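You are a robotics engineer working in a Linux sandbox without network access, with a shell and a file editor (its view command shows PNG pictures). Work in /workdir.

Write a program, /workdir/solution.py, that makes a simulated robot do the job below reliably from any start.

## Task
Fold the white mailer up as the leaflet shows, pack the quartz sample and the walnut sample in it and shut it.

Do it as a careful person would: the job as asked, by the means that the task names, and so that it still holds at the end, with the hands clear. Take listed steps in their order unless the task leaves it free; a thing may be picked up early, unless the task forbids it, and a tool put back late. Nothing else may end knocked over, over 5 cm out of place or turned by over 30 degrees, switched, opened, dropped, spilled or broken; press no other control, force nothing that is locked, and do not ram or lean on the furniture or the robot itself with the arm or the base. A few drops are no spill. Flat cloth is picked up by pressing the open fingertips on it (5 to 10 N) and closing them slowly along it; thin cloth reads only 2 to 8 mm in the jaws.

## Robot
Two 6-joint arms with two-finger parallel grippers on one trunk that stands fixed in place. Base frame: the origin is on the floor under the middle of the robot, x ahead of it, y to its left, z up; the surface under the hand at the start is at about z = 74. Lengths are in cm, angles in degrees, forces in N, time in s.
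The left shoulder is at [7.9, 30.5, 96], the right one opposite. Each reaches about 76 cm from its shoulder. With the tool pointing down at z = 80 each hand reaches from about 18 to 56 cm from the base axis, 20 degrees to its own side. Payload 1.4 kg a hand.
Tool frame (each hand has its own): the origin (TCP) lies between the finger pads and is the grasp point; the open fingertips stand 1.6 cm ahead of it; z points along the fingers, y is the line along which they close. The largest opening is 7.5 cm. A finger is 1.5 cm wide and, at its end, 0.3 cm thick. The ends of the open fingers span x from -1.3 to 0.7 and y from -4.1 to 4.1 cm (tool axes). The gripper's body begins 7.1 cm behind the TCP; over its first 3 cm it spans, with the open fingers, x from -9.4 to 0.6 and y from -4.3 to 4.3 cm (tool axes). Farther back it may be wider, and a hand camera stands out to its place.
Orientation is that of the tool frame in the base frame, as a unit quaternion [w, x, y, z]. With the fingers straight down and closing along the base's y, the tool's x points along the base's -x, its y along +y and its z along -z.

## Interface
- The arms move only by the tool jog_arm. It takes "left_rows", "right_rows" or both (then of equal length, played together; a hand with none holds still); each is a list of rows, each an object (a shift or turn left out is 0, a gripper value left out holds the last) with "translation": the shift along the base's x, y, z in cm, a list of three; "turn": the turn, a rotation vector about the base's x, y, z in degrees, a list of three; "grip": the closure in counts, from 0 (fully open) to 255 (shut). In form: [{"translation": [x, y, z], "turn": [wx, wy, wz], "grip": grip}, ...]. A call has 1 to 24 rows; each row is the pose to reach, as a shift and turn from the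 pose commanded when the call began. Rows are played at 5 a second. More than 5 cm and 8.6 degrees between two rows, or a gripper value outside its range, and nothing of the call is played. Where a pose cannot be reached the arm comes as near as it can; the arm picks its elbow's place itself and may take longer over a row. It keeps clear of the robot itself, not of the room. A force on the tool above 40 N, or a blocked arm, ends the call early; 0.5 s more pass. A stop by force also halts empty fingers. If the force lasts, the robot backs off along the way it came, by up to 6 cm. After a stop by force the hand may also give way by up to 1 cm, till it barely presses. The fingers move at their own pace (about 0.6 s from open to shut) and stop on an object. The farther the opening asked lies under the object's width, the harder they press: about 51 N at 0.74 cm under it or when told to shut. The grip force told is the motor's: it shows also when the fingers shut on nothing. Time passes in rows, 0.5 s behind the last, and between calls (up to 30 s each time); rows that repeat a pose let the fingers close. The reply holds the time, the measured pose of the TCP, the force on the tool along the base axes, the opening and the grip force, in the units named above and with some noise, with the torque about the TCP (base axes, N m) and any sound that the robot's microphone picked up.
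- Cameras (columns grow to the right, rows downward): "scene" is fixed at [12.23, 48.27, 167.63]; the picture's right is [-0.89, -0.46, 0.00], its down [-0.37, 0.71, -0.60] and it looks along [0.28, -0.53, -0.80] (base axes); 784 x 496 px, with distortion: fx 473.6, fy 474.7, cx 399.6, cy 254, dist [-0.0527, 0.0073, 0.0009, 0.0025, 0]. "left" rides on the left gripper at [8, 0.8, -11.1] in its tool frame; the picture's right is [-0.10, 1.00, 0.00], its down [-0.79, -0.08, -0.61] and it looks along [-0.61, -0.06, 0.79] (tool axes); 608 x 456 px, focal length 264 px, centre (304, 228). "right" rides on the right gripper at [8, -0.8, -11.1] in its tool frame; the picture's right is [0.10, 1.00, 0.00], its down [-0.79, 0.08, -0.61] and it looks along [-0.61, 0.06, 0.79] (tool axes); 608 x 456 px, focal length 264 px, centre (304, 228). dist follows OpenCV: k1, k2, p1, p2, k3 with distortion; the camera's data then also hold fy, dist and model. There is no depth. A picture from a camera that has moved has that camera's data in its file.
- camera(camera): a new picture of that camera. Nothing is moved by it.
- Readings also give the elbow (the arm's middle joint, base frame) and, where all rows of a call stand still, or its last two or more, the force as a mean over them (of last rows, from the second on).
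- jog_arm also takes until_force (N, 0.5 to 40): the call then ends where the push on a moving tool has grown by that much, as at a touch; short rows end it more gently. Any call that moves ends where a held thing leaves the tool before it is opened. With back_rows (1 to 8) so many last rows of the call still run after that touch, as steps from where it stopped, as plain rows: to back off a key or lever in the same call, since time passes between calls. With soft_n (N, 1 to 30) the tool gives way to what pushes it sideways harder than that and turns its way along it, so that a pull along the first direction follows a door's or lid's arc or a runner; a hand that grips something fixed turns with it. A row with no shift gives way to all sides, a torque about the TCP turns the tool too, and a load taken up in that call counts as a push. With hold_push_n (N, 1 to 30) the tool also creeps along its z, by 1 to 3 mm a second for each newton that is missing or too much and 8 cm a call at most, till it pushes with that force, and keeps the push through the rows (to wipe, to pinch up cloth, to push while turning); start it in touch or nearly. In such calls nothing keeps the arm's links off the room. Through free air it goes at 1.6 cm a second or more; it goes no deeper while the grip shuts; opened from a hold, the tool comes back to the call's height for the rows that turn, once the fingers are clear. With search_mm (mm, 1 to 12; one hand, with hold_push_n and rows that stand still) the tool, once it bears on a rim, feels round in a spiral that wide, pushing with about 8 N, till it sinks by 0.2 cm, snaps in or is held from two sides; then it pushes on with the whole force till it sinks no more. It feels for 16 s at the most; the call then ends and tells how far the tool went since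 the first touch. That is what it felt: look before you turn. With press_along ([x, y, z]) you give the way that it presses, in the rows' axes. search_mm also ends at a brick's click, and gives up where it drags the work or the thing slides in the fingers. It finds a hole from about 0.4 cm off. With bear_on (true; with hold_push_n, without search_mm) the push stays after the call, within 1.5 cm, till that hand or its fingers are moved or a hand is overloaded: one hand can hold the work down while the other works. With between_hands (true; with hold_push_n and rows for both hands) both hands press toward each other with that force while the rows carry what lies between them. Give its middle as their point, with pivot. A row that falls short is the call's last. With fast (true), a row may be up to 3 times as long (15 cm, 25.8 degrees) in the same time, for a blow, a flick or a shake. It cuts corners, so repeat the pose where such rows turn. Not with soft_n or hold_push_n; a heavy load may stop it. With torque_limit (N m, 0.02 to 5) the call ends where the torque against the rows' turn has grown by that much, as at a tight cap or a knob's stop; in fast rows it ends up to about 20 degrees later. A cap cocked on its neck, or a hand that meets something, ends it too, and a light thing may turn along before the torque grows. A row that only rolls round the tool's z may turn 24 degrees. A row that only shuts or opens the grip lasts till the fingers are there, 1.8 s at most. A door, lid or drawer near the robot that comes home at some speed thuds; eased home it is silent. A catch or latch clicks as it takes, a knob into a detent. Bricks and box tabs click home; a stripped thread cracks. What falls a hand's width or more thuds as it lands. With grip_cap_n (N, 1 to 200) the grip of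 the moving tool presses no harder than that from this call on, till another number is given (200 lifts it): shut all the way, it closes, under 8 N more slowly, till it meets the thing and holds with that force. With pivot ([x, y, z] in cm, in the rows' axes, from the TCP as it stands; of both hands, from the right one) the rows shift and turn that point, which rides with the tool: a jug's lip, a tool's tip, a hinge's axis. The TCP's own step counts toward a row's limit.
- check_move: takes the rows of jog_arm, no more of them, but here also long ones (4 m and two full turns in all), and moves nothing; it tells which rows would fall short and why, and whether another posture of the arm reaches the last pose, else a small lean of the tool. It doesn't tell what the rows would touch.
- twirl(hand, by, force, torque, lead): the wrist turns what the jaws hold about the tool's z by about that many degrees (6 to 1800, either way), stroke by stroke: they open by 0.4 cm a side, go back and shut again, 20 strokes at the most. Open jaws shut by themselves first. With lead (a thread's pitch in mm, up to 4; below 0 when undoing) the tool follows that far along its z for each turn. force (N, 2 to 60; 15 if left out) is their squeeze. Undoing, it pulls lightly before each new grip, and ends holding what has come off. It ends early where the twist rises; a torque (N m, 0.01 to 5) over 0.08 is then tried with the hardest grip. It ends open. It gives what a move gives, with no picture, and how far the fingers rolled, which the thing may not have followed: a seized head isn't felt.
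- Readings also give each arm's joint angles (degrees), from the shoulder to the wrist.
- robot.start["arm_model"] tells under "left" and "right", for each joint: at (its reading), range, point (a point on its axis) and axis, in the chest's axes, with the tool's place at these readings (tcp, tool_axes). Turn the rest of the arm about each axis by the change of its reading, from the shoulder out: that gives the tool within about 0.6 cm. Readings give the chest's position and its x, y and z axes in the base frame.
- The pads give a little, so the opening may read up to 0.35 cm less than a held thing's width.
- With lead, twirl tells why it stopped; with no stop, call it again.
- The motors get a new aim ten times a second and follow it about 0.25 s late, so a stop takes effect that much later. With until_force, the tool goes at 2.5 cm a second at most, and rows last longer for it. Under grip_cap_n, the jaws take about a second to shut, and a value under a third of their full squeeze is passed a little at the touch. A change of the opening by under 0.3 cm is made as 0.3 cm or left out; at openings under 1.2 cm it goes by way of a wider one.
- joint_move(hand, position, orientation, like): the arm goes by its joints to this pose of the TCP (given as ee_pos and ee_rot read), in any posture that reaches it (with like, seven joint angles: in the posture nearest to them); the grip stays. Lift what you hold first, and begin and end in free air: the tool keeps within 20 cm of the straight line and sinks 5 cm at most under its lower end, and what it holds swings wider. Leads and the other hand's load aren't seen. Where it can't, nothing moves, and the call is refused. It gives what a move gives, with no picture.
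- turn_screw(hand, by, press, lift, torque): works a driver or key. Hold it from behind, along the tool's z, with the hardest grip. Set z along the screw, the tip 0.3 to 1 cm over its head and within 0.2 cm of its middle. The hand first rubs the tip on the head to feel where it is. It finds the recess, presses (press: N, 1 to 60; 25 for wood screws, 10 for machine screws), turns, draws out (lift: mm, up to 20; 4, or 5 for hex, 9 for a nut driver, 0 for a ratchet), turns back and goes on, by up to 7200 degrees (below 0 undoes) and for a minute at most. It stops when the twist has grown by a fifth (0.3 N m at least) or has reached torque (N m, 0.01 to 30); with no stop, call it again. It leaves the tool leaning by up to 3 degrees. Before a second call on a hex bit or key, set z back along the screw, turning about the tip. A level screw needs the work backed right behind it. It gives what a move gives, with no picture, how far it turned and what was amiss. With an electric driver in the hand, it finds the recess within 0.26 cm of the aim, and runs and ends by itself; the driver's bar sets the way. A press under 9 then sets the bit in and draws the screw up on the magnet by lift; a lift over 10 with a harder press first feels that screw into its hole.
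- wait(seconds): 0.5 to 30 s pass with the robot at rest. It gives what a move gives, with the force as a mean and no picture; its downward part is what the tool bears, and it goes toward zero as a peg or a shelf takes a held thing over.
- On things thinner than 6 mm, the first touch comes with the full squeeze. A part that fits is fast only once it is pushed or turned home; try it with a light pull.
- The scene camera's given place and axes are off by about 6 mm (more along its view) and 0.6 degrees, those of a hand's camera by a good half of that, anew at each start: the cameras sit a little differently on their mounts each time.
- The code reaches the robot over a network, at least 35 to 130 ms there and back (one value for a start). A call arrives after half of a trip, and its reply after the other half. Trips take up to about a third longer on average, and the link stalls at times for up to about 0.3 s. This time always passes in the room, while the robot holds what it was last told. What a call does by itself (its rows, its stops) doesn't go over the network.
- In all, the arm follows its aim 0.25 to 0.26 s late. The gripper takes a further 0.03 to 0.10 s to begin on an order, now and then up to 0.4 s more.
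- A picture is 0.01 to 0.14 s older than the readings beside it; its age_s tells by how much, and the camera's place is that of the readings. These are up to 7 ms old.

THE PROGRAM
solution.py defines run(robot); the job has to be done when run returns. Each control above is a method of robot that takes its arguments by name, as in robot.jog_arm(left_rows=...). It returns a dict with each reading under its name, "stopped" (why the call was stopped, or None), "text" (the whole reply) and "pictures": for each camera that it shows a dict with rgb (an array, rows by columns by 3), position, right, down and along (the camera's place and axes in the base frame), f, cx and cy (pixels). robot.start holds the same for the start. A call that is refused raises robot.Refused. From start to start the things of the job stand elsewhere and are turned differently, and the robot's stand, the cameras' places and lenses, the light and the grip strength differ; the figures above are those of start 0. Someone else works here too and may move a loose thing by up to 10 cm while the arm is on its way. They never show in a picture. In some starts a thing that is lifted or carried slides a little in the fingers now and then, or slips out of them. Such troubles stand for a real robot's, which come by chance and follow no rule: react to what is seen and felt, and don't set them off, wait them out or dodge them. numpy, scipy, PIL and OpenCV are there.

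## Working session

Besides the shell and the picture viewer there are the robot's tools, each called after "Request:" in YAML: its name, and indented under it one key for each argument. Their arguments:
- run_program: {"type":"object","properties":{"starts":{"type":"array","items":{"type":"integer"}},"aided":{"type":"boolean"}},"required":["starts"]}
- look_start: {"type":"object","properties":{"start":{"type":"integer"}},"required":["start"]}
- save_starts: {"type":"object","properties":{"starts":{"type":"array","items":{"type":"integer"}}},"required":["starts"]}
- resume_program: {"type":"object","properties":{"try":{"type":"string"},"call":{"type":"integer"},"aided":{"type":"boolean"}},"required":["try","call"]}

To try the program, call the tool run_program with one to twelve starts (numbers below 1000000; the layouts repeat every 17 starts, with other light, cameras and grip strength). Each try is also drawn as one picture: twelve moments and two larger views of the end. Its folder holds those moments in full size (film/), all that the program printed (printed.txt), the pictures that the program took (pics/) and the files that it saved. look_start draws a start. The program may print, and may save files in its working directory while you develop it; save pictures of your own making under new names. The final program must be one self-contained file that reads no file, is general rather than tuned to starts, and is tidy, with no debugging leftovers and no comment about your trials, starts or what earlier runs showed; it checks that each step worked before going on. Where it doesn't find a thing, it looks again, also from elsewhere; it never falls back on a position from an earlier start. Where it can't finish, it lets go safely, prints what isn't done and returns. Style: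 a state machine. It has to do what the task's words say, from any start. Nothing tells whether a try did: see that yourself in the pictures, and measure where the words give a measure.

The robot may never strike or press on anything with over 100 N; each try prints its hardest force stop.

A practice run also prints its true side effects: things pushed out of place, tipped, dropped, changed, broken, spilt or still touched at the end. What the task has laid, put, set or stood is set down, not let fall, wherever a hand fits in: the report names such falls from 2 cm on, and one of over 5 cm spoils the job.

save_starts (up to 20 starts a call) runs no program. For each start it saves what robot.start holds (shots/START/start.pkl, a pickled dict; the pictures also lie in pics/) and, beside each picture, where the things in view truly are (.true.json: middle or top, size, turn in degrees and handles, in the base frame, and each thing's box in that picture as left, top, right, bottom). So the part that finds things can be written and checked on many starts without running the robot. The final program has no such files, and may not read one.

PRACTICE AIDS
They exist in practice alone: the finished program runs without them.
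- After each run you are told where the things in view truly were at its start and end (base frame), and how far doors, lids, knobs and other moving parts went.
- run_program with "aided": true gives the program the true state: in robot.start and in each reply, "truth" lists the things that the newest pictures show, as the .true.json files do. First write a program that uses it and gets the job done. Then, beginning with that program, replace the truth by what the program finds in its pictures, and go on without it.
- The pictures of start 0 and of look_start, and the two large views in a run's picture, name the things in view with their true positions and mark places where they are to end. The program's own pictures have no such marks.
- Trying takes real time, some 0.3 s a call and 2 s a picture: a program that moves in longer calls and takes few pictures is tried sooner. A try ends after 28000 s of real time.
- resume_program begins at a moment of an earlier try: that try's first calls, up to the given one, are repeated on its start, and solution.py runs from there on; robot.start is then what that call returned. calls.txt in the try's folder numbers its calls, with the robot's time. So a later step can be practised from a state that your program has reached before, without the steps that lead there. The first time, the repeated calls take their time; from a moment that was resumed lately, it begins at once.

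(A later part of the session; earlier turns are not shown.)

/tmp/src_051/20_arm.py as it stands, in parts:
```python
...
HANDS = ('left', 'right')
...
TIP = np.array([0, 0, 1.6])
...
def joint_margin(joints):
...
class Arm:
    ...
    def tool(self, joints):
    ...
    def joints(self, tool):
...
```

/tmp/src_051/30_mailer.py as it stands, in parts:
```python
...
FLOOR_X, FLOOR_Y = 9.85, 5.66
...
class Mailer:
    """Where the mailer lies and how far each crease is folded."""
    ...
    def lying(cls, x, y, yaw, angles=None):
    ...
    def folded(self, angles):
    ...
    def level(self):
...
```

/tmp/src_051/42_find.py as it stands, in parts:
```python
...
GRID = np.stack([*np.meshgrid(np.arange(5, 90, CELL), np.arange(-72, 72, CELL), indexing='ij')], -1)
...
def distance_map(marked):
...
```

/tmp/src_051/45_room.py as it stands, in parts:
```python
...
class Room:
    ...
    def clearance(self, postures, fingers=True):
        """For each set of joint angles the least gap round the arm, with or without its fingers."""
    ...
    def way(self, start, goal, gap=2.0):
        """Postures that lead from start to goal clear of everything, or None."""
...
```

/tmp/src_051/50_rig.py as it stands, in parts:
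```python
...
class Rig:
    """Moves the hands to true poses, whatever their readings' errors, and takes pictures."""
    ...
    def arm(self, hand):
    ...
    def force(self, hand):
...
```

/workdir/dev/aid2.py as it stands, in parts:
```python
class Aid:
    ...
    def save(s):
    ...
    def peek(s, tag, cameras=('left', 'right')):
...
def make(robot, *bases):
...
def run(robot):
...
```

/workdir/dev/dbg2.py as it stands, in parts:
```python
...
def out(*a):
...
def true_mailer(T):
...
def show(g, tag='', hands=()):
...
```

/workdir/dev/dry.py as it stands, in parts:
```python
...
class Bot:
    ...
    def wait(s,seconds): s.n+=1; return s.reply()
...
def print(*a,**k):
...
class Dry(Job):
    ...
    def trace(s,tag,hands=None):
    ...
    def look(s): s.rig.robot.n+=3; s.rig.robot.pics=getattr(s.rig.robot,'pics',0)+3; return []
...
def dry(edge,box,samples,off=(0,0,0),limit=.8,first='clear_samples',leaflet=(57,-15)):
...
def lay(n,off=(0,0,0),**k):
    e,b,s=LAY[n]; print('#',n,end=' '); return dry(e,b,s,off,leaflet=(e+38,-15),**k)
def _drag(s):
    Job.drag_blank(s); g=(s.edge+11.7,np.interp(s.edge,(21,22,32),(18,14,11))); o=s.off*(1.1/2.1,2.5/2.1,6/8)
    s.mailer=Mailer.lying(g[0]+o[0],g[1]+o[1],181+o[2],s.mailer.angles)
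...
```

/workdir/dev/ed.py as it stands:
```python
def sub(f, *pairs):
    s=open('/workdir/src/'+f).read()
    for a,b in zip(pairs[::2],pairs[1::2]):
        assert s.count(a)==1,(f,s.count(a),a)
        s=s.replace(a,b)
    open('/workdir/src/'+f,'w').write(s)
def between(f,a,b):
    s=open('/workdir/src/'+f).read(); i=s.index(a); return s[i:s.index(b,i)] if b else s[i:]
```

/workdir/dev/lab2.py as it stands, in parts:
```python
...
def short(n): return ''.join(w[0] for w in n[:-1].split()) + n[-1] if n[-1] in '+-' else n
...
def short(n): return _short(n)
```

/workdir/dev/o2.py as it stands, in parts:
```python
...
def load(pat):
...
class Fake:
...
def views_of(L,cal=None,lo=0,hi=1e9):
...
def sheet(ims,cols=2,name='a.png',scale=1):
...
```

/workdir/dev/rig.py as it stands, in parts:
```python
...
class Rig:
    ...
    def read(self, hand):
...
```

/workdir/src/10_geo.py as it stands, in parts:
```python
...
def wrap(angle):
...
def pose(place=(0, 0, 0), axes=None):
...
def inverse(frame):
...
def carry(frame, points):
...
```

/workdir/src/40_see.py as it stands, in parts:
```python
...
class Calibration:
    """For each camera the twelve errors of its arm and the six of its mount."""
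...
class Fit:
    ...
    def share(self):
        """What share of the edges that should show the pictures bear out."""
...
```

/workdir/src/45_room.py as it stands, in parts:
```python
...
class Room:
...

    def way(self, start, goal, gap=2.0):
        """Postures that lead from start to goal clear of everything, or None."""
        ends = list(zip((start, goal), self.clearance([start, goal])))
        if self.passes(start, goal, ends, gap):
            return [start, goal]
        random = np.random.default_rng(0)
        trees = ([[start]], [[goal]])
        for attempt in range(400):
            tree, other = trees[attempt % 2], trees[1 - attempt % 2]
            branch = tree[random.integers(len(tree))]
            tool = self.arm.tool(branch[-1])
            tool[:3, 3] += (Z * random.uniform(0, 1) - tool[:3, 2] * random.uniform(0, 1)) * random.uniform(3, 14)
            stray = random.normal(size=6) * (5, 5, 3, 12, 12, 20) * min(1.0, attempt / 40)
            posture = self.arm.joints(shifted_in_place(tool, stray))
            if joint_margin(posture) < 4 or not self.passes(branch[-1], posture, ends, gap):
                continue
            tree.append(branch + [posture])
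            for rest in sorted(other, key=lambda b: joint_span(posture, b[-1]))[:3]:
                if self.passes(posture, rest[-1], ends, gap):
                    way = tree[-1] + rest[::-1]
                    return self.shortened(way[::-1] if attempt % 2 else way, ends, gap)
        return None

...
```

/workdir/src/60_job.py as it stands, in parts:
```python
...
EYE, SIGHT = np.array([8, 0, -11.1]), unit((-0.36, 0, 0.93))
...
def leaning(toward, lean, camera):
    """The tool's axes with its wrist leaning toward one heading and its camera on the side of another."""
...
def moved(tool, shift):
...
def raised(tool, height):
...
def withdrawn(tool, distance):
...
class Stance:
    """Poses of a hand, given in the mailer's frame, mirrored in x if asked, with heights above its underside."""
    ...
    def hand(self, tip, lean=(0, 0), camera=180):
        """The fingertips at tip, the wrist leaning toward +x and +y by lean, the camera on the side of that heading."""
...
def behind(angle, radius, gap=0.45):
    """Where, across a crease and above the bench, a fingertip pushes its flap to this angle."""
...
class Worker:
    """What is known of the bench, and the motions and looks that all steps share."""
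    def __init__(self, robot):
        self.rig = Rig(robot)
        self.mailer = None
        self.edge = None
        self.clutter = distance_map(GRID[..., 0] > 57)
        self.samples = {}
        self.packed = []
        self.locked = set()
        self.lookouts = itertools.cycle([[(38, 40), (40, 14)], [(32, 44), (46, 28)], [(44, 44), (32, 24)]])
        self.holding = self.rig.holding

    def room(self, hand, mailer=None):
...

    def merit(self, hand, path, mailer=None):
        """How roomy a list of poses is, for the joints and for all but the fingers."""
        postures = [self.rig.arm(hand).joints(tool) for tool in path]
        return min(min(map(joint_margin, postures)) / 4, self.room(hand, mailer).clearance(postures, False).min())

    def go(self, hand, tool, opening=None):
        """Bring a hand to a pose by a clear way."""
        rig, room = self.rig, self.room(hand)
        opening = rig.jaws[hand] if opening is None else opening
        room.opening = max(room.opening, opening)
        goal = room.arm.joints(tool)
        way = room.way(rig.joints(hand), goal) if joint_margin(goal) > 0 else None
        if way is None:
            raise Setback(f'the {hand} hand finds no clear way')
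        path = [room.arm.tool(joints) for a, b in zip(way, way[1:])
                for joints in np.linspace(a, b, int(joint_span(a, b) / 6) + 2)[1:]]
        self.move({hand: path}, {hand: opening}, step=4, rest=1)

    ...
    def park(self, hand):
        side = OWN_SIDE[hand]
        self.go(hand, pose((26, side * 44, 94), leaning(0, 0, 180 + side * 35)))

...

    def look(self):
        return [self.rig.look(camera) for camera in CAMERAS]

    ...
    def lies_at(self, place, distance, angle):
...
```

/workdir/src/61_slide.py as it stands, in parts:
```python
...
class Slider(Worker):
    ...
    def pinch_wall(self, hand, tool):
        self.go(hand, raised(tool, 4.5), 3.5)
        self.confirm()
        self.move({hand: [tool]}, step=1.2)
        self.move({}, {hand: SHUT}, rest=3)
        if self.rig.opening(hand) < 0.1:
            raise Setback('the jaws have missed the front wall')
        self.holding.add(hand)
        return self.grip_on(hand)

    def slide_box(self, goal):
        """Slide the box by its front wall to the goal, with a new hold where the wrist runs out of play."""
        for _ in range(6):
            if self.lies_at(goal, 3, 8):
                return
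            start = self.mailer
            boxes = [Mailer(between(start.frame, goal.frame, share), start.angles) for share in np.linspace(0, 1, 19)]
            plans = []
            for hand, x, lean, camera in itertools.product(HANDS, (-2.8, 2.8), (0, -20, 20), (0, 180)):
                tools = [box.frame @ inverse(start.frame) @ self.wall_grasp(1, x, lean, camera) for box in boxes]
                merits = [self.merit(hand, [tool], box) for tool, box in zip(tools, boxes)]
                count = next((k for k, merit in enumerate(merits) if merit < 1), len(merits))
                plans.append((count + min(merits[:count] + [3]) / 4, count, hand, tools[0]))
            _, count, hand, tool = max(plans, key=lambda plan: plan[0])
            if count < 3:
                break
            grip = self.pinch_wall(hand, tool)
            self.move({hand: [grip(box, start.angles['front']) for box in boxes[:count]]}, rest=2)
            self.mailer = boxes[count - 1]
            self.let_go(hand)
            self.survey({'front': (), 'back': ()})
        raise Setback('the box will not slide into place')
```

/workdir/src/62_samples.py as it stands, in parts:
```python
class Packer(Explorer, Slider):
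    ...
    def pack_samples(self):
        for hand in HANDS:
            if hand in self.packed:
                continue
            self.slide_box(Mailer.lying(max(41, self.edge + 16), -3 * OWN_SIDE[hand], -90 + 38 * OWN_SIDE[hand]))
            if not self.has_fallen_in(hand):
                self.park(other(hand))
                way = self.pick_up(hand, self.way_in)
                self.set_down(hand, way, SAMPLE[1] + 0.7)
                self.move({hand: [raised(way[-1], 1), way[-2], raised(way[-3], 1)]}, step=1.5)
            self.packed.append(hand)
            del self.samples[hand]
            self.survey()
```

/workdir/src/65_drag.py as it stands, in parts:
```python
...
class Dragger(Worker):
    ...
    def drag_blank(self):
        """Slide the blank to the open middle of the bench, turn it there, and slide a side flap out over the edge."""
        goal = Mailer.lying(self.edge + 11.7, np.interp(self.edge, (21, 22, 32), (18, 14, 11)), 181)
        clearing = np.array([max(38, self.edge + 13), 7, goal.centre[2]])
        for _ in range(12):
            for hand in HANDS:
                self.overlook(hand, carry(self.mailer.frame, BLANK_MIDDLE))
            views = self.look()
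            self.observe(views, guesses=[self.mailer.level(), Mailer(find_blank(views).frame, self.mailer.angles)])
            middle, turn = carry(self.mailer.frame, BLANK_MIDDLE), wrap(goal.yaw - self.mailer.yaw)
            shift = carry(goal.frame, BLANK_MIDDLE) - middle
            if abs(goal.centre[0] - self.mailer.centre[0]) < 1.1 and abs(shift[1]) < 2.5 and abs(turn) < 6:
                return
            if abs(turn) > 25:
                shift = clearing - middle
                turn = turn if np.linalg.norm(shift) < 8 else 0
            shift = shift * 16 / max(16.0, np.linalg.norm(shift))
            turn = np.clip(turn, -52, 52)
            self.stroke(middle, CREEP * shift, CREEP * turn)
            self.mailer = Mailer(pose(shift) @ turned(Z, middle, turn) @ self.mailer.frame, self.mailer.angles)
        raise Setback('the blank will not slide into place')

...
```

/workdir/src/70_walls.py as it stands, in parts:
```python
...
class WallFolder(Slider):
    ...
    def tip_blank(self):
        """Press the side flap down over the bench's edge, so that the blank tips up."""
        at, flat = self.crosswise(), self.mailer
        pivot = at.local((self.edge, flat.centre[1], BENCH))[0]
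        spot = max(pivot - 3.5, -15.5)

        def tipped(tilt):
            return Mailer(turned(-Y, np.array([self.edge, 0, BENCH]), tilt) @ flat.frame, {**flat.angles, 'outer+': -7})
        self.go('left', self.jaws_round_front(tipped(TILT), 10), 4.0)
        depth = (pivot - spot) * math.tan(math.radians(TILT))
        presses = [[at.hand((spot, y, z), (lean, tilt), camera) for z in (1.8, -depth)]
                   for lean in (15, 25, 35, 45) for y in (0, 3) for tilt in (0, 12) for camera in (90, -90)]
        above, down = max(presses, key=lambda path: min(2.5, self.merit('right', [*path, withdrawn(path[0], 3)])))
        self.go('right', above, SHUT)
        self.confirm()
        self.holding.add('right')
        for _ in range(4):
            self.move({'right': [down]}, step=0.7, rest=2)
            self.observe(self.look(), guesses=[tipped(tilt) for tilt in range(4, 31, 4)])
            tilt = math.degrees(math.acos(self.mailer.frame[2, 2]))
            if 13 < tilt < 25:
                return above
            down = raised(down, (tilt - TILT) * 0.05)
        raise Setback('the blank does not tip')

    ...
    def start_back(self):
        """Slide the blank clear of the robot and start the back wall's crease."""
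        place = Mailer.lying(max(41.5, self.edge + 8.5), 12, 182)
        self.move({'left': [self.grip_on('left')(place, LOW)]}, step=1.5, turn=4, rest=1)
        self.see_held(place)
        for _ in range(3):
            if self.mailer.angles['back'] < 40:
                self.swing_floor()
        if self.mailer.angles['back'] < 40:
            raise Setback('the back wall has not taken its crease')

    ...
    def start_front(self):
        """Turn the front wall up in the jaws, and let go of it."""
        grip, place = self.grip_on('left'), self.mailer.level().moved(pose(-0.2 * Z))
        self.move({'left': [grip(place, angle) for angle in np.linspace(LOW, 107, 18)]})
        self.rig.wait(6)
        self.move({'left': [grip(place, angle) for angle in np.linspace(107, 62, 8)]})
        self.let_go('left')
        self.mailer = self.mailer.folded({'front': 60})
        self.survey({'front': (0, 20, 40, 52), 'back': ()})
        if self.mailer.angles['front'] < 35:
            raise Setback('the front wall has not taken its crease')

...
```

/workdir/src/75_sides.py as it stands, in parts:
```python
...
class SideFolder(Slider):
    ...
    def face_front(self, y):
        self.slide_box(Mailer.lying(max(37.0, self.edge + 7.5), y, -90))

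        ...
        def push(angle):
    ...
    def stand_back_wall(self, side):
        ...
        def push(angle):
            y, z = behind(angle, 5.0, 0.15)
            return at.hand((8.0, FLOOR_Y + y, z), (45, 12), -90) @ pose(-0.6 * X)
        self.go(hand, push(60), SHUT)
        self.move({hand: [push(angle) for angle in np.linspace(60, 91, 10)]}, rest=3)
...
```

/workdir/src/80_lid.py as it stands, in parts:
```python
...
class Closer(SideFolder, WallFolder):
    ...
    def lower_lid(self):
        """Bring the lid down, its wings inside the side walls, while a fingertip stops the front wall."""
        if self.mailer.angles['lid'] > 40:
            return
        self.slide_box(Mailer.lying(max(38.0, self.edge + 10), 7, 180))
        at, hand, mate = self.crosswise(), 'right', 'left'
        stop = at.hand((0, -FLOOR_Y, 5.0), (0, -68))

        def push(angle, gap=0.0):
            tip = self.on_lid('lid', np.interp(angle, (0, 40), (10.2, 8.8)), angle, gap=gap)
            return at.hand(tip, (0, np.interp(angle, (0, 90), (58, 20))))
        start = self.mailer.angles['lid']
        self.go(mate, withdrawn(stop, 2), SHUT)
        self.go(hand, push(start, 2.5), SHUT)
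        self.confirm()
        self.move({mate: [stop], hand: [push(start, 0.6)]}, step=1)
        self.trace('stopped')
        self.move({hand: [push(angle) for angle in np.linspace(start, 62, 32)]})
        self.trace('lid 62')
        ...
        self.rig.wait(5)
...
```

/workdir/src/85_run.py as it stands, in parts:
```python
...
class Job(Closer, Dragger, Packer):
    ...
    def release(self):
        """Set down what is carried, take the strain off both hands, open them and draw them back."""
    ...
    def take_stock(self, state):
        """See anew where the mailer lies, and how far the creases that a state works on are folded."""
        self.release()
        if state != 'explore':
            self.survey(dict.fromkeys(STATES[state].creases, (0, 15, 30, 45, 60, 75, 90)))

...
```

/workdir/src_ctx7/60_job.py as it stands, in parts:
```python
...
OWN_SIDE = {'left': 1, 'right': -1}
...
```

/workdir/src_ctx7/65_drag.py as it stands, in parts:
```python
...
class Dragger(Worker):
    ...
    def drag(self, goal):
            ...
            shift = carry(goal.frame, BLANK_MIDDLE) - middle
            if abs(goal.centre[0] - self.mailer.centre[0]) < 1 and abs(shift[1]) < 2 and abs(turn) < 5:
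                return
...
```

```bash
cd /workdir; python - <<'E'
exec(open('/workdir/dev/ed.py').read())
sub('61_slide.py','self.lies_at(goal, 3, 8)','self.lies_at(goal, 1.3, 5)')
sub('60_job.py',between('60_job.py','    def merit','    def go('),'''    def merit(self, hand, path, mailer=None, fingers=False):
        """How roomy a list of poses is, for the joints and for the arm; the fingers count only if asked."""
        postures = [self.rig.arm(hand).joints(tool) for tool in path]
        return min(min(map(joint_margin, postures)) / 4, self.room(hand, mailer).clearance(postures, fingers).min())

''','''        way = room.way(rig.joints(hand), goal) if joint_margin(goal) > 0 else None
        if way is None:
''','''        way = joint_margin(goal) > 0 and (room.way(rig.joints(hand), goal, 2.0) or room.way(rig.joints(hand), goal, 0.8))
        if not way:
''',between('60_job.py','        side = OWN_SIDE[hand]\n        tools = []','    def look(self'),'''        side, tools = OWN_SIDE[hand], []
        for lean, bearing, far in itertools.product((15, 25, 5, 38, 50), bearings, (34, 30, 38)):
            axes = leaning(side * bearing, lean, side * bearing)
            tools.append(pose(point - far * axes @ SIGHT - axes @ EYE, axes))
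        self.go(hand, max(tools, key=lambda tool: min(2.5, self.merit(hand, [tool], fingers=True))), opening)

''')
sub('45_room.py','goal, gap=2.0)','goal, gap)')
sub('62_samples.py','[raised(way[-1], 1), way[-2], raised(way[-3], 1)]}, step=1.5)','[raised(way[-1], 1), way[-2], raised(way[-3], 1), raised(way[-4], 1)]}, step=1.5)')
sub('75_sides.py','max(37.0, self.edge + 7.5)','max(37.0, self.edge + 7)')
E
cat > /tmp/a.py <<'E'
exec(open('/workdir/dev/dry.py').read())
bot=Bot(); J=Dry(bot); bot.job=J; J.edge=23; J.clutter=distance_map(GRID[...,0]>80)
R=[]
for lx,ly,cam in itertools.product((30,45,55,65),(0,6,12,20),(-90,90,0,180,-135,-45)):
    r=[]
    for x,yaw in ((37,-90),(40.4,-90),(41.6,-95)):
        J.mailer=Mailer.lying(x,4,yaw,{'front':90,'back':75,**{n:88 for n in EARS}}); at=Stance(J.mailer,-1)
        jm=[];cl=[]
        for a in (60,75,91):
            y,z=behind(a,5.0,.15); t=at.hand((8.0,FLOOR_Y+y,z),(lx,ly),cam)@pose(-0.6*X); q=J.rig.arm('left').joints(t)
            jm.append(joint_margin(q)); cl.append(J.room('left',J.mailer.folded({'back':max(a,72)})).clearance([q],False)[0])
        r+= [min(jm)/4,min(cl)]
    R.append((min(r),lx,ly,cam,np.round(r,1)))
for r in sorted(R,key=lambda r:-r[0])[:12]+[r for r in R if r[1:4]==(45,12,-90)]: print(*r)
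E
python /tmp/a.py
```

```text
1.0812379227399387 55 6 180 [6.9 1.1 6.9 1.1 8.  1.1]
1.0746763500688228 55 0 180 [6.9 1.1 6.9 1.1 8.2 1.1]
0.9969333484910476 55 12 180 [6.8 1.  6.9 1.  5.6 1. ]
0.7375128319322648 55 20 180 [6.8 0.7 6.5 0.7 2.2 0.7]
-0.1571931234638806 65 6 -135 [ 5.6 -0.2  5.6 -0.2  1.2 -0.2]
-0.20102506145955545 55 6 -135 [ 8.1 -0.2  8.1 -0.2  3.3 -0.2]
-0.2662883890437875 45 0 180 [ 6.1 -0.3  6.2 -0.3  7.7 -0.3]
-0.29272214836639665 45 6 180 [ 6.2 -0.3  6.2 -0.3  7.7 -0.3]
-0.34010493400987307 45 12 180 [ 6.2 -0.3  6.2 -0.3  5.5 -0.3]
-0.4672696520585313 65 0 -135 [ 5.6 -0.5  5.6 -0.5  5.3 -0.5]
-0.5863428670903604 45 20 180 [ 6.2 -0.6  5.5 -0.6  1.5 -0.6]
-0.6353772984202458 55 0 -135 [ 8.1 -0.6  8.1 -0.6  7.  -0.6]
-2.536623316188116 45 12 -90 [ 7.9 -1.1  5.2 -1.1 -2.5 -1.6]
```

```bash
cd /workdir; python - <<'E'
exec(open('/workdir/dev/ed.py').read())
sub('61_slide.py','''            if self.lies_at(goal, 1.3, 5):
                return
            start = self.mailer
''','''            if self.lies_at(goal, *((0.6, 2.5) if self.exacting else (1.3, 5))):
                return
            start, self.exacting = self.mailer, False
''')
sub('60_job.py','''        self.locked = set()
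''','''        self.locked = set()
        self.exacting = False
''')
sub('85_run.py','''        self.release()
        if state != 'explore':''','''        self.release()
        self.exacting = True
        if state != 'explore':''')
sub('75_sides.py','''            return at.hand((8.0, FLOOR_Y + y, z), (45, 12), -90) @ pose(-0.6 * X)
''','''            return at.hand((8.0, FLOOR_Y + y, z), (45, lean), -90) @ pose(-0.6 * X)
        for lean in (12, 8, 4):
            if joint_margin(self.rig.arm(hand).joints(push(60))) > 6:
                break
''')
E
sed -i 's/e+38,-15/e+41,-18/; s/(1.1\/2.1,2.5\/2.1,6\/8)/(1.1\/.9,2.5\/.9,6\/5)/' dev/dry.py
cat > /tmp/a.py <<'E'
exec(open('/workdir/dev/dry.py').read())
old=Worker.go
def go(s,hand,tool,opening=None):
    try: old(s,hand,tool,opening)
    except Setback:
        r=s.room(hand); g=r.arm.joints(tool); print(hand,'from',s.rig.tool(hand)[:3,3].round(),s.rig.joints(hand).round(),'to',tool[:3,3].round(),g.round(),r.clearance([s.rig.joints(hand),g]),s.mailer.centre,s.mailer.yaw); raise
Worker.go=go
k=int(sys.argv[1])*2-1
for n in (14,4,9):
    for o in ((1.2,.4,4.9),(-1.2,.4,4.9),(.4,-1.2,-4.9),(.4,1.2,-4.9)): lay(n,tuple(k*np.array(o)),limit=.3)
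E
(python /tmp/a.py 0 > /tmp/o0 2>&1 & python /tmp/a.py 1 > /tmp/o1 2>&1; wait); cat /tmp/o0 /tmp/o1 | sed 's/np.float64//g; s/calls.*cpu [0-9]*//' | cut -c1-400
```

```text
# 14 edge 18.5 off ((-1.2), (-0.4), (-4.9)):  start_front arms=-3.7; pack_samples/set_down rdeck=0.2
# 14 edge 18.5 off ((1.2), (-0.4), (-4.9)):  start_front arms=-3.7
# 14 edge 18.5 off ((-0.4), (1.2), (4.9)):  tip_blank/go rdeck=-0.5; take_front/tip_blank rdeck=-0.5; take_front ldeck=-0.1,rdeck=-0.5; start_front arms=-3.7; pinch_wall/go lj4=0.2
# 14 left from [26. 44. 94.] [35.  5. 95. 80.  0. -0.] to [44. 16. 84.] [-14.  66.  30. 102. -11. -19.] [6.41949161 2.44528309] [41.1   9.3  74.15] -173.10000000000002
   fold_ears ['fold_ears:68', 'face_front:14', 'slide_box:54', 'slide_box:39', 'pinch_wall:14', 'go:4', 'go:90']
   STOP SETBACK the left hand finds no clear way
edge 18.5 off ((-0.4), (-1.2), (4.9)):  take_front ldeck=-0.1; start_front arms=-3.7
# 4 edge 33.4 off ((-1.2), (-0.4), (-4.9)):  
# 4 edge 33.4 off ((1.2), (-0.4), (-4.9)):  
# 4 left from [26. 44. 94.] [35.  5. 95. 80.  0. -0.] to [44. 18. 84.] [-12.  65.  31. 102. -10. -16.] [6.41949063 2.44521013] [41.5  11.7  74.15] -173.10000000000002
   fold_ears ['fold_ears:68', 'face_front:14', 'slide_box:54', 'slide_box:39', 'pinch_wall:14', 'go:4', 'go:90']
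   STOP SETBACK the left hand finds no clear way
edge 33.4 off ((-0.4), (1.2), (4.9)):  
# 4 left from [26. 44. 94.] [35.  5. 95. 80.  0. -0.] to [44. 16. 84.] [-14.  67.  26. 104. -11. -19.] [6.41949063 2.44528833] [41.5   9.3  74.15] -173.10000000000002
   fold_ears ['fold_ears:68', 'face_front:14', 'slide_box:54', 'slide_box:39', 'pinch_wall:14', 'go:4', 'go:90']
   STOP SETBACK the left hand finds no clear way
edge 33.4 off ((-0.4), (-1.2), (4.9)):  
# 9 edge 28.4 off ((-1.2), (-0.4), (-4.9)):  start_front arms=-3.7
# 9 edge 28.4 off ((1.2), (-0.4), (-4.9)):  start_front arms=-3.7
# 9 edge 28.4 off ((-0.4), (1.2), (4.9)):  start_front arms=-3.7; pinch_wall/go lj4=0.2
# 9 left from [26. 44. 94.] [35.  5. 95. 80.  0. -0.] to [44. 16. 84.] [-14.  66.  30. 102. -11. -19.] [6.41949118 2.44528309] [41.1   9.3  74.15] -173.10000000000002
   fold_ears ['fold_ears:68', 'face_front:14', 'slide_box:54', 'slide_box:39', 'pinch_wall:14', 'go:4', 'go:90']
   STOP SETBACK the left hand finds no clear way
edge 28.4 off ((-0.4), (-1.2), (4.9)):  start_front arms=-3.7
# 14 edge 18.5 off ((1.2), (0.4), (4.9)):  start_front arms=-3.7
# 14 left from [30. 22. 93.] [-17.  -4. 105.  75. -15.  72.] to [27. 36. 78.] [ 50.  57.  97.  84. -60.  82.] [ 4.72080144 -0.16442434] [28.73333333 19.11111111 74.15      ] -173.12000000000003
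   take_front ['take_front:49', 'tip_blank:28', 'go:4', 'go:90']
   STOP SETBACK the left hand finds no clear way
edge 18.5 off ((-1.2), (0.4), (4.9)):  
# 14 edge 18.5 off ((0.4), (-1.2), (-4.9)):  start_front arms=-3.7
# 14 edge 18.5 off ((0.4), (1.2), (-4.9)):  tip_blank/go rdeck=-1.3; take_front/tip_blank rdeck=-1.3; take_front rdeck=-1.3; start_front arms=-3.7
# 4    pack_samples ['pack_samples:116', 'slide_box:54', 'slide_box:44']
   STOP SETBACK the box will not slide into place
edge 33.4 off ((1.2), (0.4), (4.9)):  
# 4 edge 33.4 off ((-1.2), (0.4), (4.9)):  
# 4 edge 33.4 off ((0.4), (-1.2), (-4.9)):  
# 4 edge 33.4 off ((0.4), (1.2), (-4.9)):  overlook/go lj4=-1.1; slide_box/let_go lj4=-1.3
# 9 edge 28.4 off ((1.2), (0.4), (4.9)):  start_front arms=-3.7
# 9 edge 28.4 off ((-1.2), (0.4), (4.9)):  start_front arms=-3.7
# 9 edge 28.4 off ((0.4), (-1.2), (-4.9)):  start_front arms=-3.7; slide_box/let_go lj6=0.3
# 9 edge 28.4 off ((0.4), (1.2), (-4.9)):  start_front arms=-3.7
```

```bash
cd /workdir; python - <<'E'
exec(open('/workdir/dev/ed.py').read())
sub('61_slide.py','''                merits = [self.merit(hand, [tool], box) for tool, box in zip(tools, boxes)]
''','''                merits = [min(self.merit(hand, [tool], box), joint_margin(self.rig.arm(hand).joints(raised(tool, 5))))
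                          for tool, box in zip(tools, boxes)]
''','(0, -20, 20), (0, 180))','(0, -20, 20, -35, 35), (0, 180))','(count + min(merits[:count] + [3]) / 4,','(count + min(merits[:count] + [3]) / 4 - abs(lean) / 100,')
sub('70_walls.py','''self.mailer.level().moved(pose(-0.2 * Z))
''','''self.mailer.level().moved(pose(-0.2 * Z))
        self.park('right')
''','for lean in (15, 25, 35, 45) for y in (0, 3) for tilt in (0, 12) for camera in (90, -90)]','for lean in (15, 25, 35, 45) for y in (0, 3) for tilt in (0, 12, 24) for camera in (90, -90, 45, -45)]')
sub('62_samples.py','self.edge + 16','self.edge + 14.5')
sub('65_drag.py','Mailer.lying(self.edge + 11.7,','Mailer.lying(max(30.8, self.edge + 11.7),','abs(turn) < 6','abs(turn) < 5')
E
sed -i 's/(1.1\/.9,2.5\/.9,6\/5)/(1.1\/1.2,2.5\/1.2,1)/; s/g=(s.edge+11.7,/g=(max(30.8,s.edge+11.7),/' dev/dry.py
(python /tmp/a.py 0 > /tmp/o0 2>&1 & python /tmp/a.py 1 > /tmp/o1 2>&1; wait); cat /tmp/o0 /tmp/o1 | sed 's/np.float64//g; s/calls.*cpu [0-9]*//' | cut -c1-400
```

```text
# 14 edge 18.5 off ((-1.2), (-0.4), (-4.9)):  pack_samples/set_down rdeck=0.2
# 14 edge 18.5 off ((1.2), (-0.4), (-4.9)):  
# 14 edge 18.5 off ((-0.4), (1.2), (4.9)):  
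# 14 edge 18.5 off ((-0.4), (-1.2), (4.9)):  tip_blank/go ldeck=0.3
# 4 edge 33.4 off ((-1.2), (-0.4), (-4.9)):  
# 4 edge 33.4 off ((1.2), (-0.4), (-4.9)):  overlook/go lj4=-0.4; slide_box/let_go lj4=-0.5
# 4 edge 33.4 off ((-0.4), (1.2), (4.9)):  lower_lid rj3=-2.4
# 4 edge 33.4 off ((-0.4), (-1.2), (4.9)):  
# 9 edge 28.4 off ((-1.2), (-0.4), (-4.9)):  
# 9 edge 28.4 off ((1.2), (-0.4), (-4.9)):  
# 9 edge 28.4 off ((-0.4), (1.2), (4.9)):  
# 9 edge 28.4 off ((-0.4), (-1.2), (4.9)):  
# 14 edge 18.5 off ((1.2), (0.4), (4.9)):  
# 14 edge 18.5 off ((-1.2), (0.4), (4.9)):  take_front ldeck=0.1; pack_samples/set_down ldeck=0.2
# 14 edge 18.5 off ((0.4), (-1.2), (-4.9)):  
# 14 edge 18.5 off ((0.4), (1.2), (-4.9)):  overlook/go lj4=0.1; slide_box/let_go lj4=-0.1
# 4 edge 33.4 off ((1.2), (0.4), (4.9)):  lower_lid rj3=-2.4
# 4 edge 33.4 off ((-1.2), (0.4), (4.9)):  
# 4 edge 33.4 off ((0.4), (-1.2), (-4.9)):  overlook/go lj4=0.0; slide_box/let_go lj4=-0.2
# 4 edge 33.4 off ((0.4), (1.2), (-4.9)):  
# 9 edge 28.4 off ((1.2), (0.4), (4.9)):  
# 9 edge 28.4 off ((-1.2), (0.4), (4.9)):  
# 9 edge 28.4 off ((0.4), (-1.2), (-4.9)):  slide_box/let_go lj6=0.3
# 9 edge 28.4 off ((0.4), (1.2), (-4.9)):  overlook/go lj4=-0.1; slide_box/let_go lj4=-0.3
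```

```bash
cd /workdir; python - <<'E'
exec(open('/workdir/dev/ed.py').read())
sub('61_slide.py','joints(raised(tool, 5))','joints(withdrawn(tool, 5))','self.go(hand, raised(tool, 4.5), 3.5)','self.go(hand, withdrawn(tool, 5), 3.5)')
sub('80_lid.py','self.edge + 10)','self.edge + 8.5)')
E
cat > dev/c18.py <<'E'
HIDE = True
def main(robot):
    J = make(robot, Job); trace = J.trace; count = [0]
    def things():
        T = robot.truth; B = inverse(true_mailer(T).frame)
        return ' '.join(f"{n[0]}{T[n + ' sample']['centre'][:2]} in{carry(B, T[n + ' sample']['centre']).round(1)} t{T[n + ' sample']['tilt']}" for n in ('quartz', 'walnut') if n + ' sample' in T)
    def t(tag, hands=HANDS):
        if tag.startswith('STATE'):
            show(J.rig, '*' + tag[6:]); J.save()
            if tag[6:] == 'fold_wings': out('*', things())
            if tag[6:] == globals().get('UNTIL'): raise RuntimeError('until')
            return
        if tag.startswith('SETBACK'):
            import traceback, sys; out('*', [f'{t.name}:{t.lineno}' for t in traceback.extract_tb(sys.exc_info()[2])][1:])
            trace('*' + tag, hands); count[0] += 1
            if count[0] >= globals().get('MAXSB', 3): raise RuntimeError('stop')
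            return
        trace(tag, hands)
        if tag == 'seen' and 'white mailer' in robot.fresh:
            m, T = J.fit.mailer, true_mailer(robot.truth)
            bad = {short(n): round(a - T.angles[n]) for n, a in m.angles.items() if abs(a - T.angles[n]) > 6 and not (n[-1] in '+-' and n[:4] != 'wing' and abs(T.angles[n] - 90) < 8) and not ('ear' in n and T.angles[n] < 0)}
            d = (m.centre - T.centre)[:2]
            if bad or np.abs(d).max() > .6 or abs(wrap(m.yaw - T.yaw)) > 2 or J.fit.share() < .55: out(f'* [{robot.n}] misfit {d.round(1)} {wrap(m.yaw - T.yaw):.0f} {bad} share {J.fit.share():.2f}')
        if tag in ('down', 'taken') and hands != HANDS: out('    ', things())
    J.trace = t
    if 'hook' in globals(): hook(J)
    J.run(globals().get('FROM', 'explore')); J.rig.wait(10); J.peek('*end'); out('*', things())
E
cat > o.sh <<'E'
#!/bin/bash
cd /workdir; n=${1:-$(ls -d runs/* | tail -1 | cut -c6-8)}; for d in runs/${n}_*; do echo "== $d"; grep '\*\|^   !\|FAIL' $d/out.txt | grep -v "heard': 'click, click'" | cut -c1-210; done; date
E
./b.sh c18
```

```text
(no output)
```

Request:
run_program:
  starts: [10]
  aided: true

```text
start 10: the program ran to its end; ended at 367 s after 223 calls; force stops 0; side effects: sample mailer right side is still touched; sample mailer right roll is still touched; sample mailer is still touched; sample mailer back is still touched; picture: runs/052_start10/film.png
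truly, at the start (base frame, cm): white mailer middle [31.3, -10.9, 74.1], turned -129.0 degrees; quartz sample middle [33.0, 28.2, 74.9], turned 170.0 degrees; white mailer inside top [31.7, -11.1, 74.3], turned -129.0 degrees; walnut sample middle [26.2, -50.2, 74.9], turned -145.0 degrees; white mailer right lid wing middle [37.9, -30.5, 74.1], turned to 0.0 degrees (shut 90.0, open 0.0); white mailer right back ear middle [30.5, -25.7, 74.1], turned to 0.0 degrees (shut 90.0, open 0.0); white mailer lid middle [44.9, -21.9, 74.1], turned to -0.0 degrees (shut 90.0, open 0.0); white mailer back wall middle [38.2, -16.5, 74.1], turned to -0.0 degrees (shut 90.0, open 0.0); white mailer right outer wall middle [23.1, -21.0, 74.1], turned to -0.0 degrees (shut 90.0, open 0.0); white mailer right wall top middle [20.9, -23.7, 74.1], turned to 0.0 degrees (shut 90.0, open 0.0); white mailer right inner wall middle [18.8, -26.3, 74.1], turned to 0.0 degrees (shut 90.0, open 0.0); white mailer tuck flap middle [51.3, -27.1, 74.1], turned to -0.0 degrees (shut 90.0, open 0.0); white mailer right front ear middle [17.0, -14.7, 74.1], turned to -0.0 degrees (shut 90.0, open 0.0); white mailer left lid wing middle [51.9, -13.4, 74.1], turned to 0.0 degrees (shut 90.0, open 0.0); white mailer left back ear middle [45.6, -7.1, 74.1], turned to 0.0 degrees (shut 90.0, open 0.0); white mailer front wall middle [24.5, -5.3, 74.1], turned to 0.0 degrees (shut 90.0, open 0.0)
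truly, at the end (base frame, cm): white mailer middle [31.2, 17.9, 76.2], turned -179.0 degrees; quartz sample middle [44.9, 50.1, 74.9], turned 179.0 degrees; white mailer inside top [31.2, 17.5, 76.4], turned -179.0 degrees; walnut sample middle [26.2, -50.2, 74.9], turned -145.0 degrees; white mailer right outer wall middle [18.4, 17.7, 74.1], turned to -16.0 degrees (shut 90.0, open 0.0); white mailer right back ear middle [19.4, 9.1, 75.1], turned to 0.1 degrees (shut 90.0, open 0.0); white mailer right inner wall middle [12.0, 17.6, 71.6], turned to 0.0 degrees (shut 90.0, open 0.0); white mailer front wall middle [31.0, 26.7, 76.2], turned to 0.0 degrees (shut 90.0, open 0.0); white mailer right front ear middle [19.1, 26.4, 75.0], turned to 0.1 degrees (shut 90.0, open 0.0); white mailer left front ear middle [43.0, 26.8, 77.3], turned to 0.6 degrees (shut 90.0, open 0.0); white mailer right lid wing middle [20.5, 0.3, 75.2], turned to 0.1 degrees (shut 90.0, open 0.0); white mailer back wall middle [31.3, 9.1, 76.2], turned to -0.5 degrees (shut 90.0, open 0.0); white mailer lid middle [31.5, 0.5, 76.2], turned to 0.0 degrees (shut 90.0, open 0.0); white mailer left outer wall middle [44.1, 18.2, 77.5], turned to 0.4 degrees (shut 90.0, open 0.0); white mailer left wall top middle [47.6, 18.2, 77.8], turned to 0.4 degrees (shut 90.0, open 0.0); white mailer left inner wall middle [51.0, 18.3, 78.2], turned to 0.2 degrees (shut 90.0, open 0.0)
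truly, parts that move: white mailer right lid wing turns from 90 (shut) to 0 (open) degrees: 0 at the start, 0 to 0.1 on the way, 0.1 at the end; white mailer right back ear turns from 90 (shut) to 0 (open) degrees: 0 at the start, 0 to 0.1 on the way, 0.1 at the end; white mailer lid turns from 90 (shut) to 0 (open) degrees: -0 at the start, -0 to 0.1 on the way, 0 at the end; white mailer back wall turns from 90 (shut) to 0 (open) degrees: -0 at the start, -0.5 to -0 on the way, -0.5 at the end; white mailer right outer wall turns from 90 (shut) to 0 (open) degrees: -0 at the start, -16 to 0.6 on the way, -16 at the end; white mailer right wall top turns from 90 (shut) to 0 (open) degrees: 0 at the start, 0 to 0 on the way, -0 at the end; white mailer right inner wall turns from 90 (shut) to 0 (open) degrees: 0 at the start, 0 to 0 on the way, 0 at the end; white mailer tuck flap turns from 90 (shut) to 0 (open) degrees: -0 at the start, -0 to 0.1 on the way, 0.1 at the end
Setback while trying to take hold of the front wall: the blank does not tip.
Setback while trying to take hold of the front wall: the blank does not tip.
Setback while trying to take hold of the front wall: the blank does not tip.
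```

```bash
cd /workdir; ./o.sh
```

```text
== runs/052_start10
[0 t=0] *explore: [31.3, -10.9, 74.1] y-129.0 t0 
[50 t=104] *clear_samples: [31.3, -10.9, 74.1] y-129.0 t0 
[58 t=122] *drag_blank: [31.3, -10.9, 74.1] y-129.0 t0 
[103 t=213] *take_front: [31.5, 17.6, 74.2] y-179.0 t0 
* [124] misfit [0.1 0] 1 {'o+': 6} share 0.70
* ['take_front:1473', 'tip_blank:1467']
[124 t=233] *SETBACK the blank does not tip: [31.1, 17.6, 76.6] y-179.0 t8 o+=-14 | l s[0.1 -0.2 0] F[0 -1 1] o4.0 | r s[0.5 0 -1.1] F[-1 -4 6] o0.0
[134 t=250] *drag_blank: [31.9, 17.8, 74.2] y-177.0 t0 
[151 t=279] *take_front: [31.5, 17.9, 74.2] y-178.0 t0 
* ['take_front:1473', 'tip_blank:1467']
[172 t=299] *SETBACK the blank does not tip: [31.2, 17.8, 76.6] y-178.0 t8 o+=-13 | l s[0.2 0.1 -0] F[1 -0 0] o4.0 | r s[0.5 -0.1 -1.1] F[-0 -2 6] o0.0
[182 t=316] *drag_blank: [32.1, 18.0, 74.2] y-177.0 t0 
[199 t=344] *take_front: [31.6, 17.9, 74.2] y-179.0 t0 
* [220] misfit [0 0.2] 0 {'o+': 8} share 0.63
* ['take_front:1473', 'tip_blank:1467']
[220 t=365] *SETBACK the blank does not tip: [31.2, 17.9, 76.2] y-179.0 t5 o+=-16 | l s[0 0 0.1] F[-0 0 1] o4.0 | r s[0.7 0.1 -1.2] F[-1 -2 7] o0.0
FAIL RuntimeError('stop') ['run:2043', 't:2140']
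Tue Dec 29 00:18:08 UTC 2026
```

```bash
cd /workdir; sed -n '/take_front/,/SETBACK/p' runs/052*/out.txt | head -20 | cut -c1-200; cat > /tmp/a.py <<'E'
exec(open('/workdir/dev/o2.py').read())
L=load('052'); cal=Calibration(np.array(L[-1]['before']['errors']))
V=views_of(L,cal,120,124)
sheet([v.rgb for v in V],3,scale=0.8)
for e in L:
    if 108<e['n']<124 and e['kind']=='jog_arm':
        g=Rig(Fake({**L[0]['reply'],**e['reply'],'pictures':L[0]['reply']['pictures']})); g.calibration=cal; print(e['n'],carry(g.tool('right'),TIP).round(1),g.tool('right')[:3,2].round(2),g.tool('right')[:3,0].round(2),g.joints('right').round(),g.force('right'))
E
python /tmp/a.py
```

```text
[103 t=213] *take_front: [31.5, 17.6, 74.2] y-179.0 t0 
SAVE 103
      seen [31.4 17.7 74.2] y-178.6 t0  (0.79 of 269)
[108 t=222] seen: [31.5, 17.6, 74.2] y-179.0 t0 
      seen [31 17.8 76] y-178.3 t7 o+=-7 (0.67 of 210)
[112 t=224] seen: [31.3, 17.6, 76.1] y-179.0 t6 o+=-9
      seen [31.1 17.6 77.3] y-178.5 t12 o+=-9 (0.74 of 210)
[116 t=227] seen: [31.0, 17.6, 77.3] y-179.0 t12 o+=-9
      seen [31.1 17.7 77] y-178.3 t11 o+=-9 (0.70 of 208)
[120 t=230] seen: [31.1, 17.6, 77.0] y-179.0 t10 o+=-11
      seen [31.2 17.6 76.6] y-178.5 t8 o+=-7 (0.70 of 216)
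[124 t=233] seen: [31.1, 17.6, 76.6] y-179.0 t8 o+=-14
* [124] misfit [0.1 0] 1 {'o+': 6} share 0.70
* ['take_front:1473', 'tip_blank:1467']
[124 t=233] *SETBACK the blank does not tip: [31.1, 17.6, 76.6] y-179.0 t8 o+=-14 | l s[0.1 -0.2 0] F[0 -1 1] o4.0 | r s[0.5 0 -1.1] F[-1 -4 6] o0.0
[151 t=279] *take_front: [31.5, 17.9, 74.2] y-178.0 t0 
SAVE 151
      seen [31.4 18 74.2] y-178.3 t0 o+=-4 (0.76 of 261)
[156 t=288] seen: [31.5, 17.9, 74.2] y-178.0 t0 
      seen [31.1 18.1 76.1] y-178.2 t7 o+=-7 (0.70 of 202)
109 [15.9 14.3 73.8] [-0.69 0.28 -0.67] [-0.2 -0.96 -0.2] [63 71 43 71 47 -25] [-2.5 -4 5]
113 [15.8 14.3 73.5] [-0.7 0.28 -0.66] [-0.2 -0.96 -0.2] [63 72 42 71 48 -25] [-2.2 -3.8 3.2]
117 [15.6 14.3 73.4] [-0.7 0.28 -0.66] [-0.21 -0.96 -0.2] [63 72 42 71 48 -24] [-1.2 -2.5 5.2]
121 [15.6 14.3 73.3] [-0.7 0.28 -0.65] [-0.21 -0.96 -0.19] [63 72 42 71 48 -24] [-0.9 -4 6.2]
```

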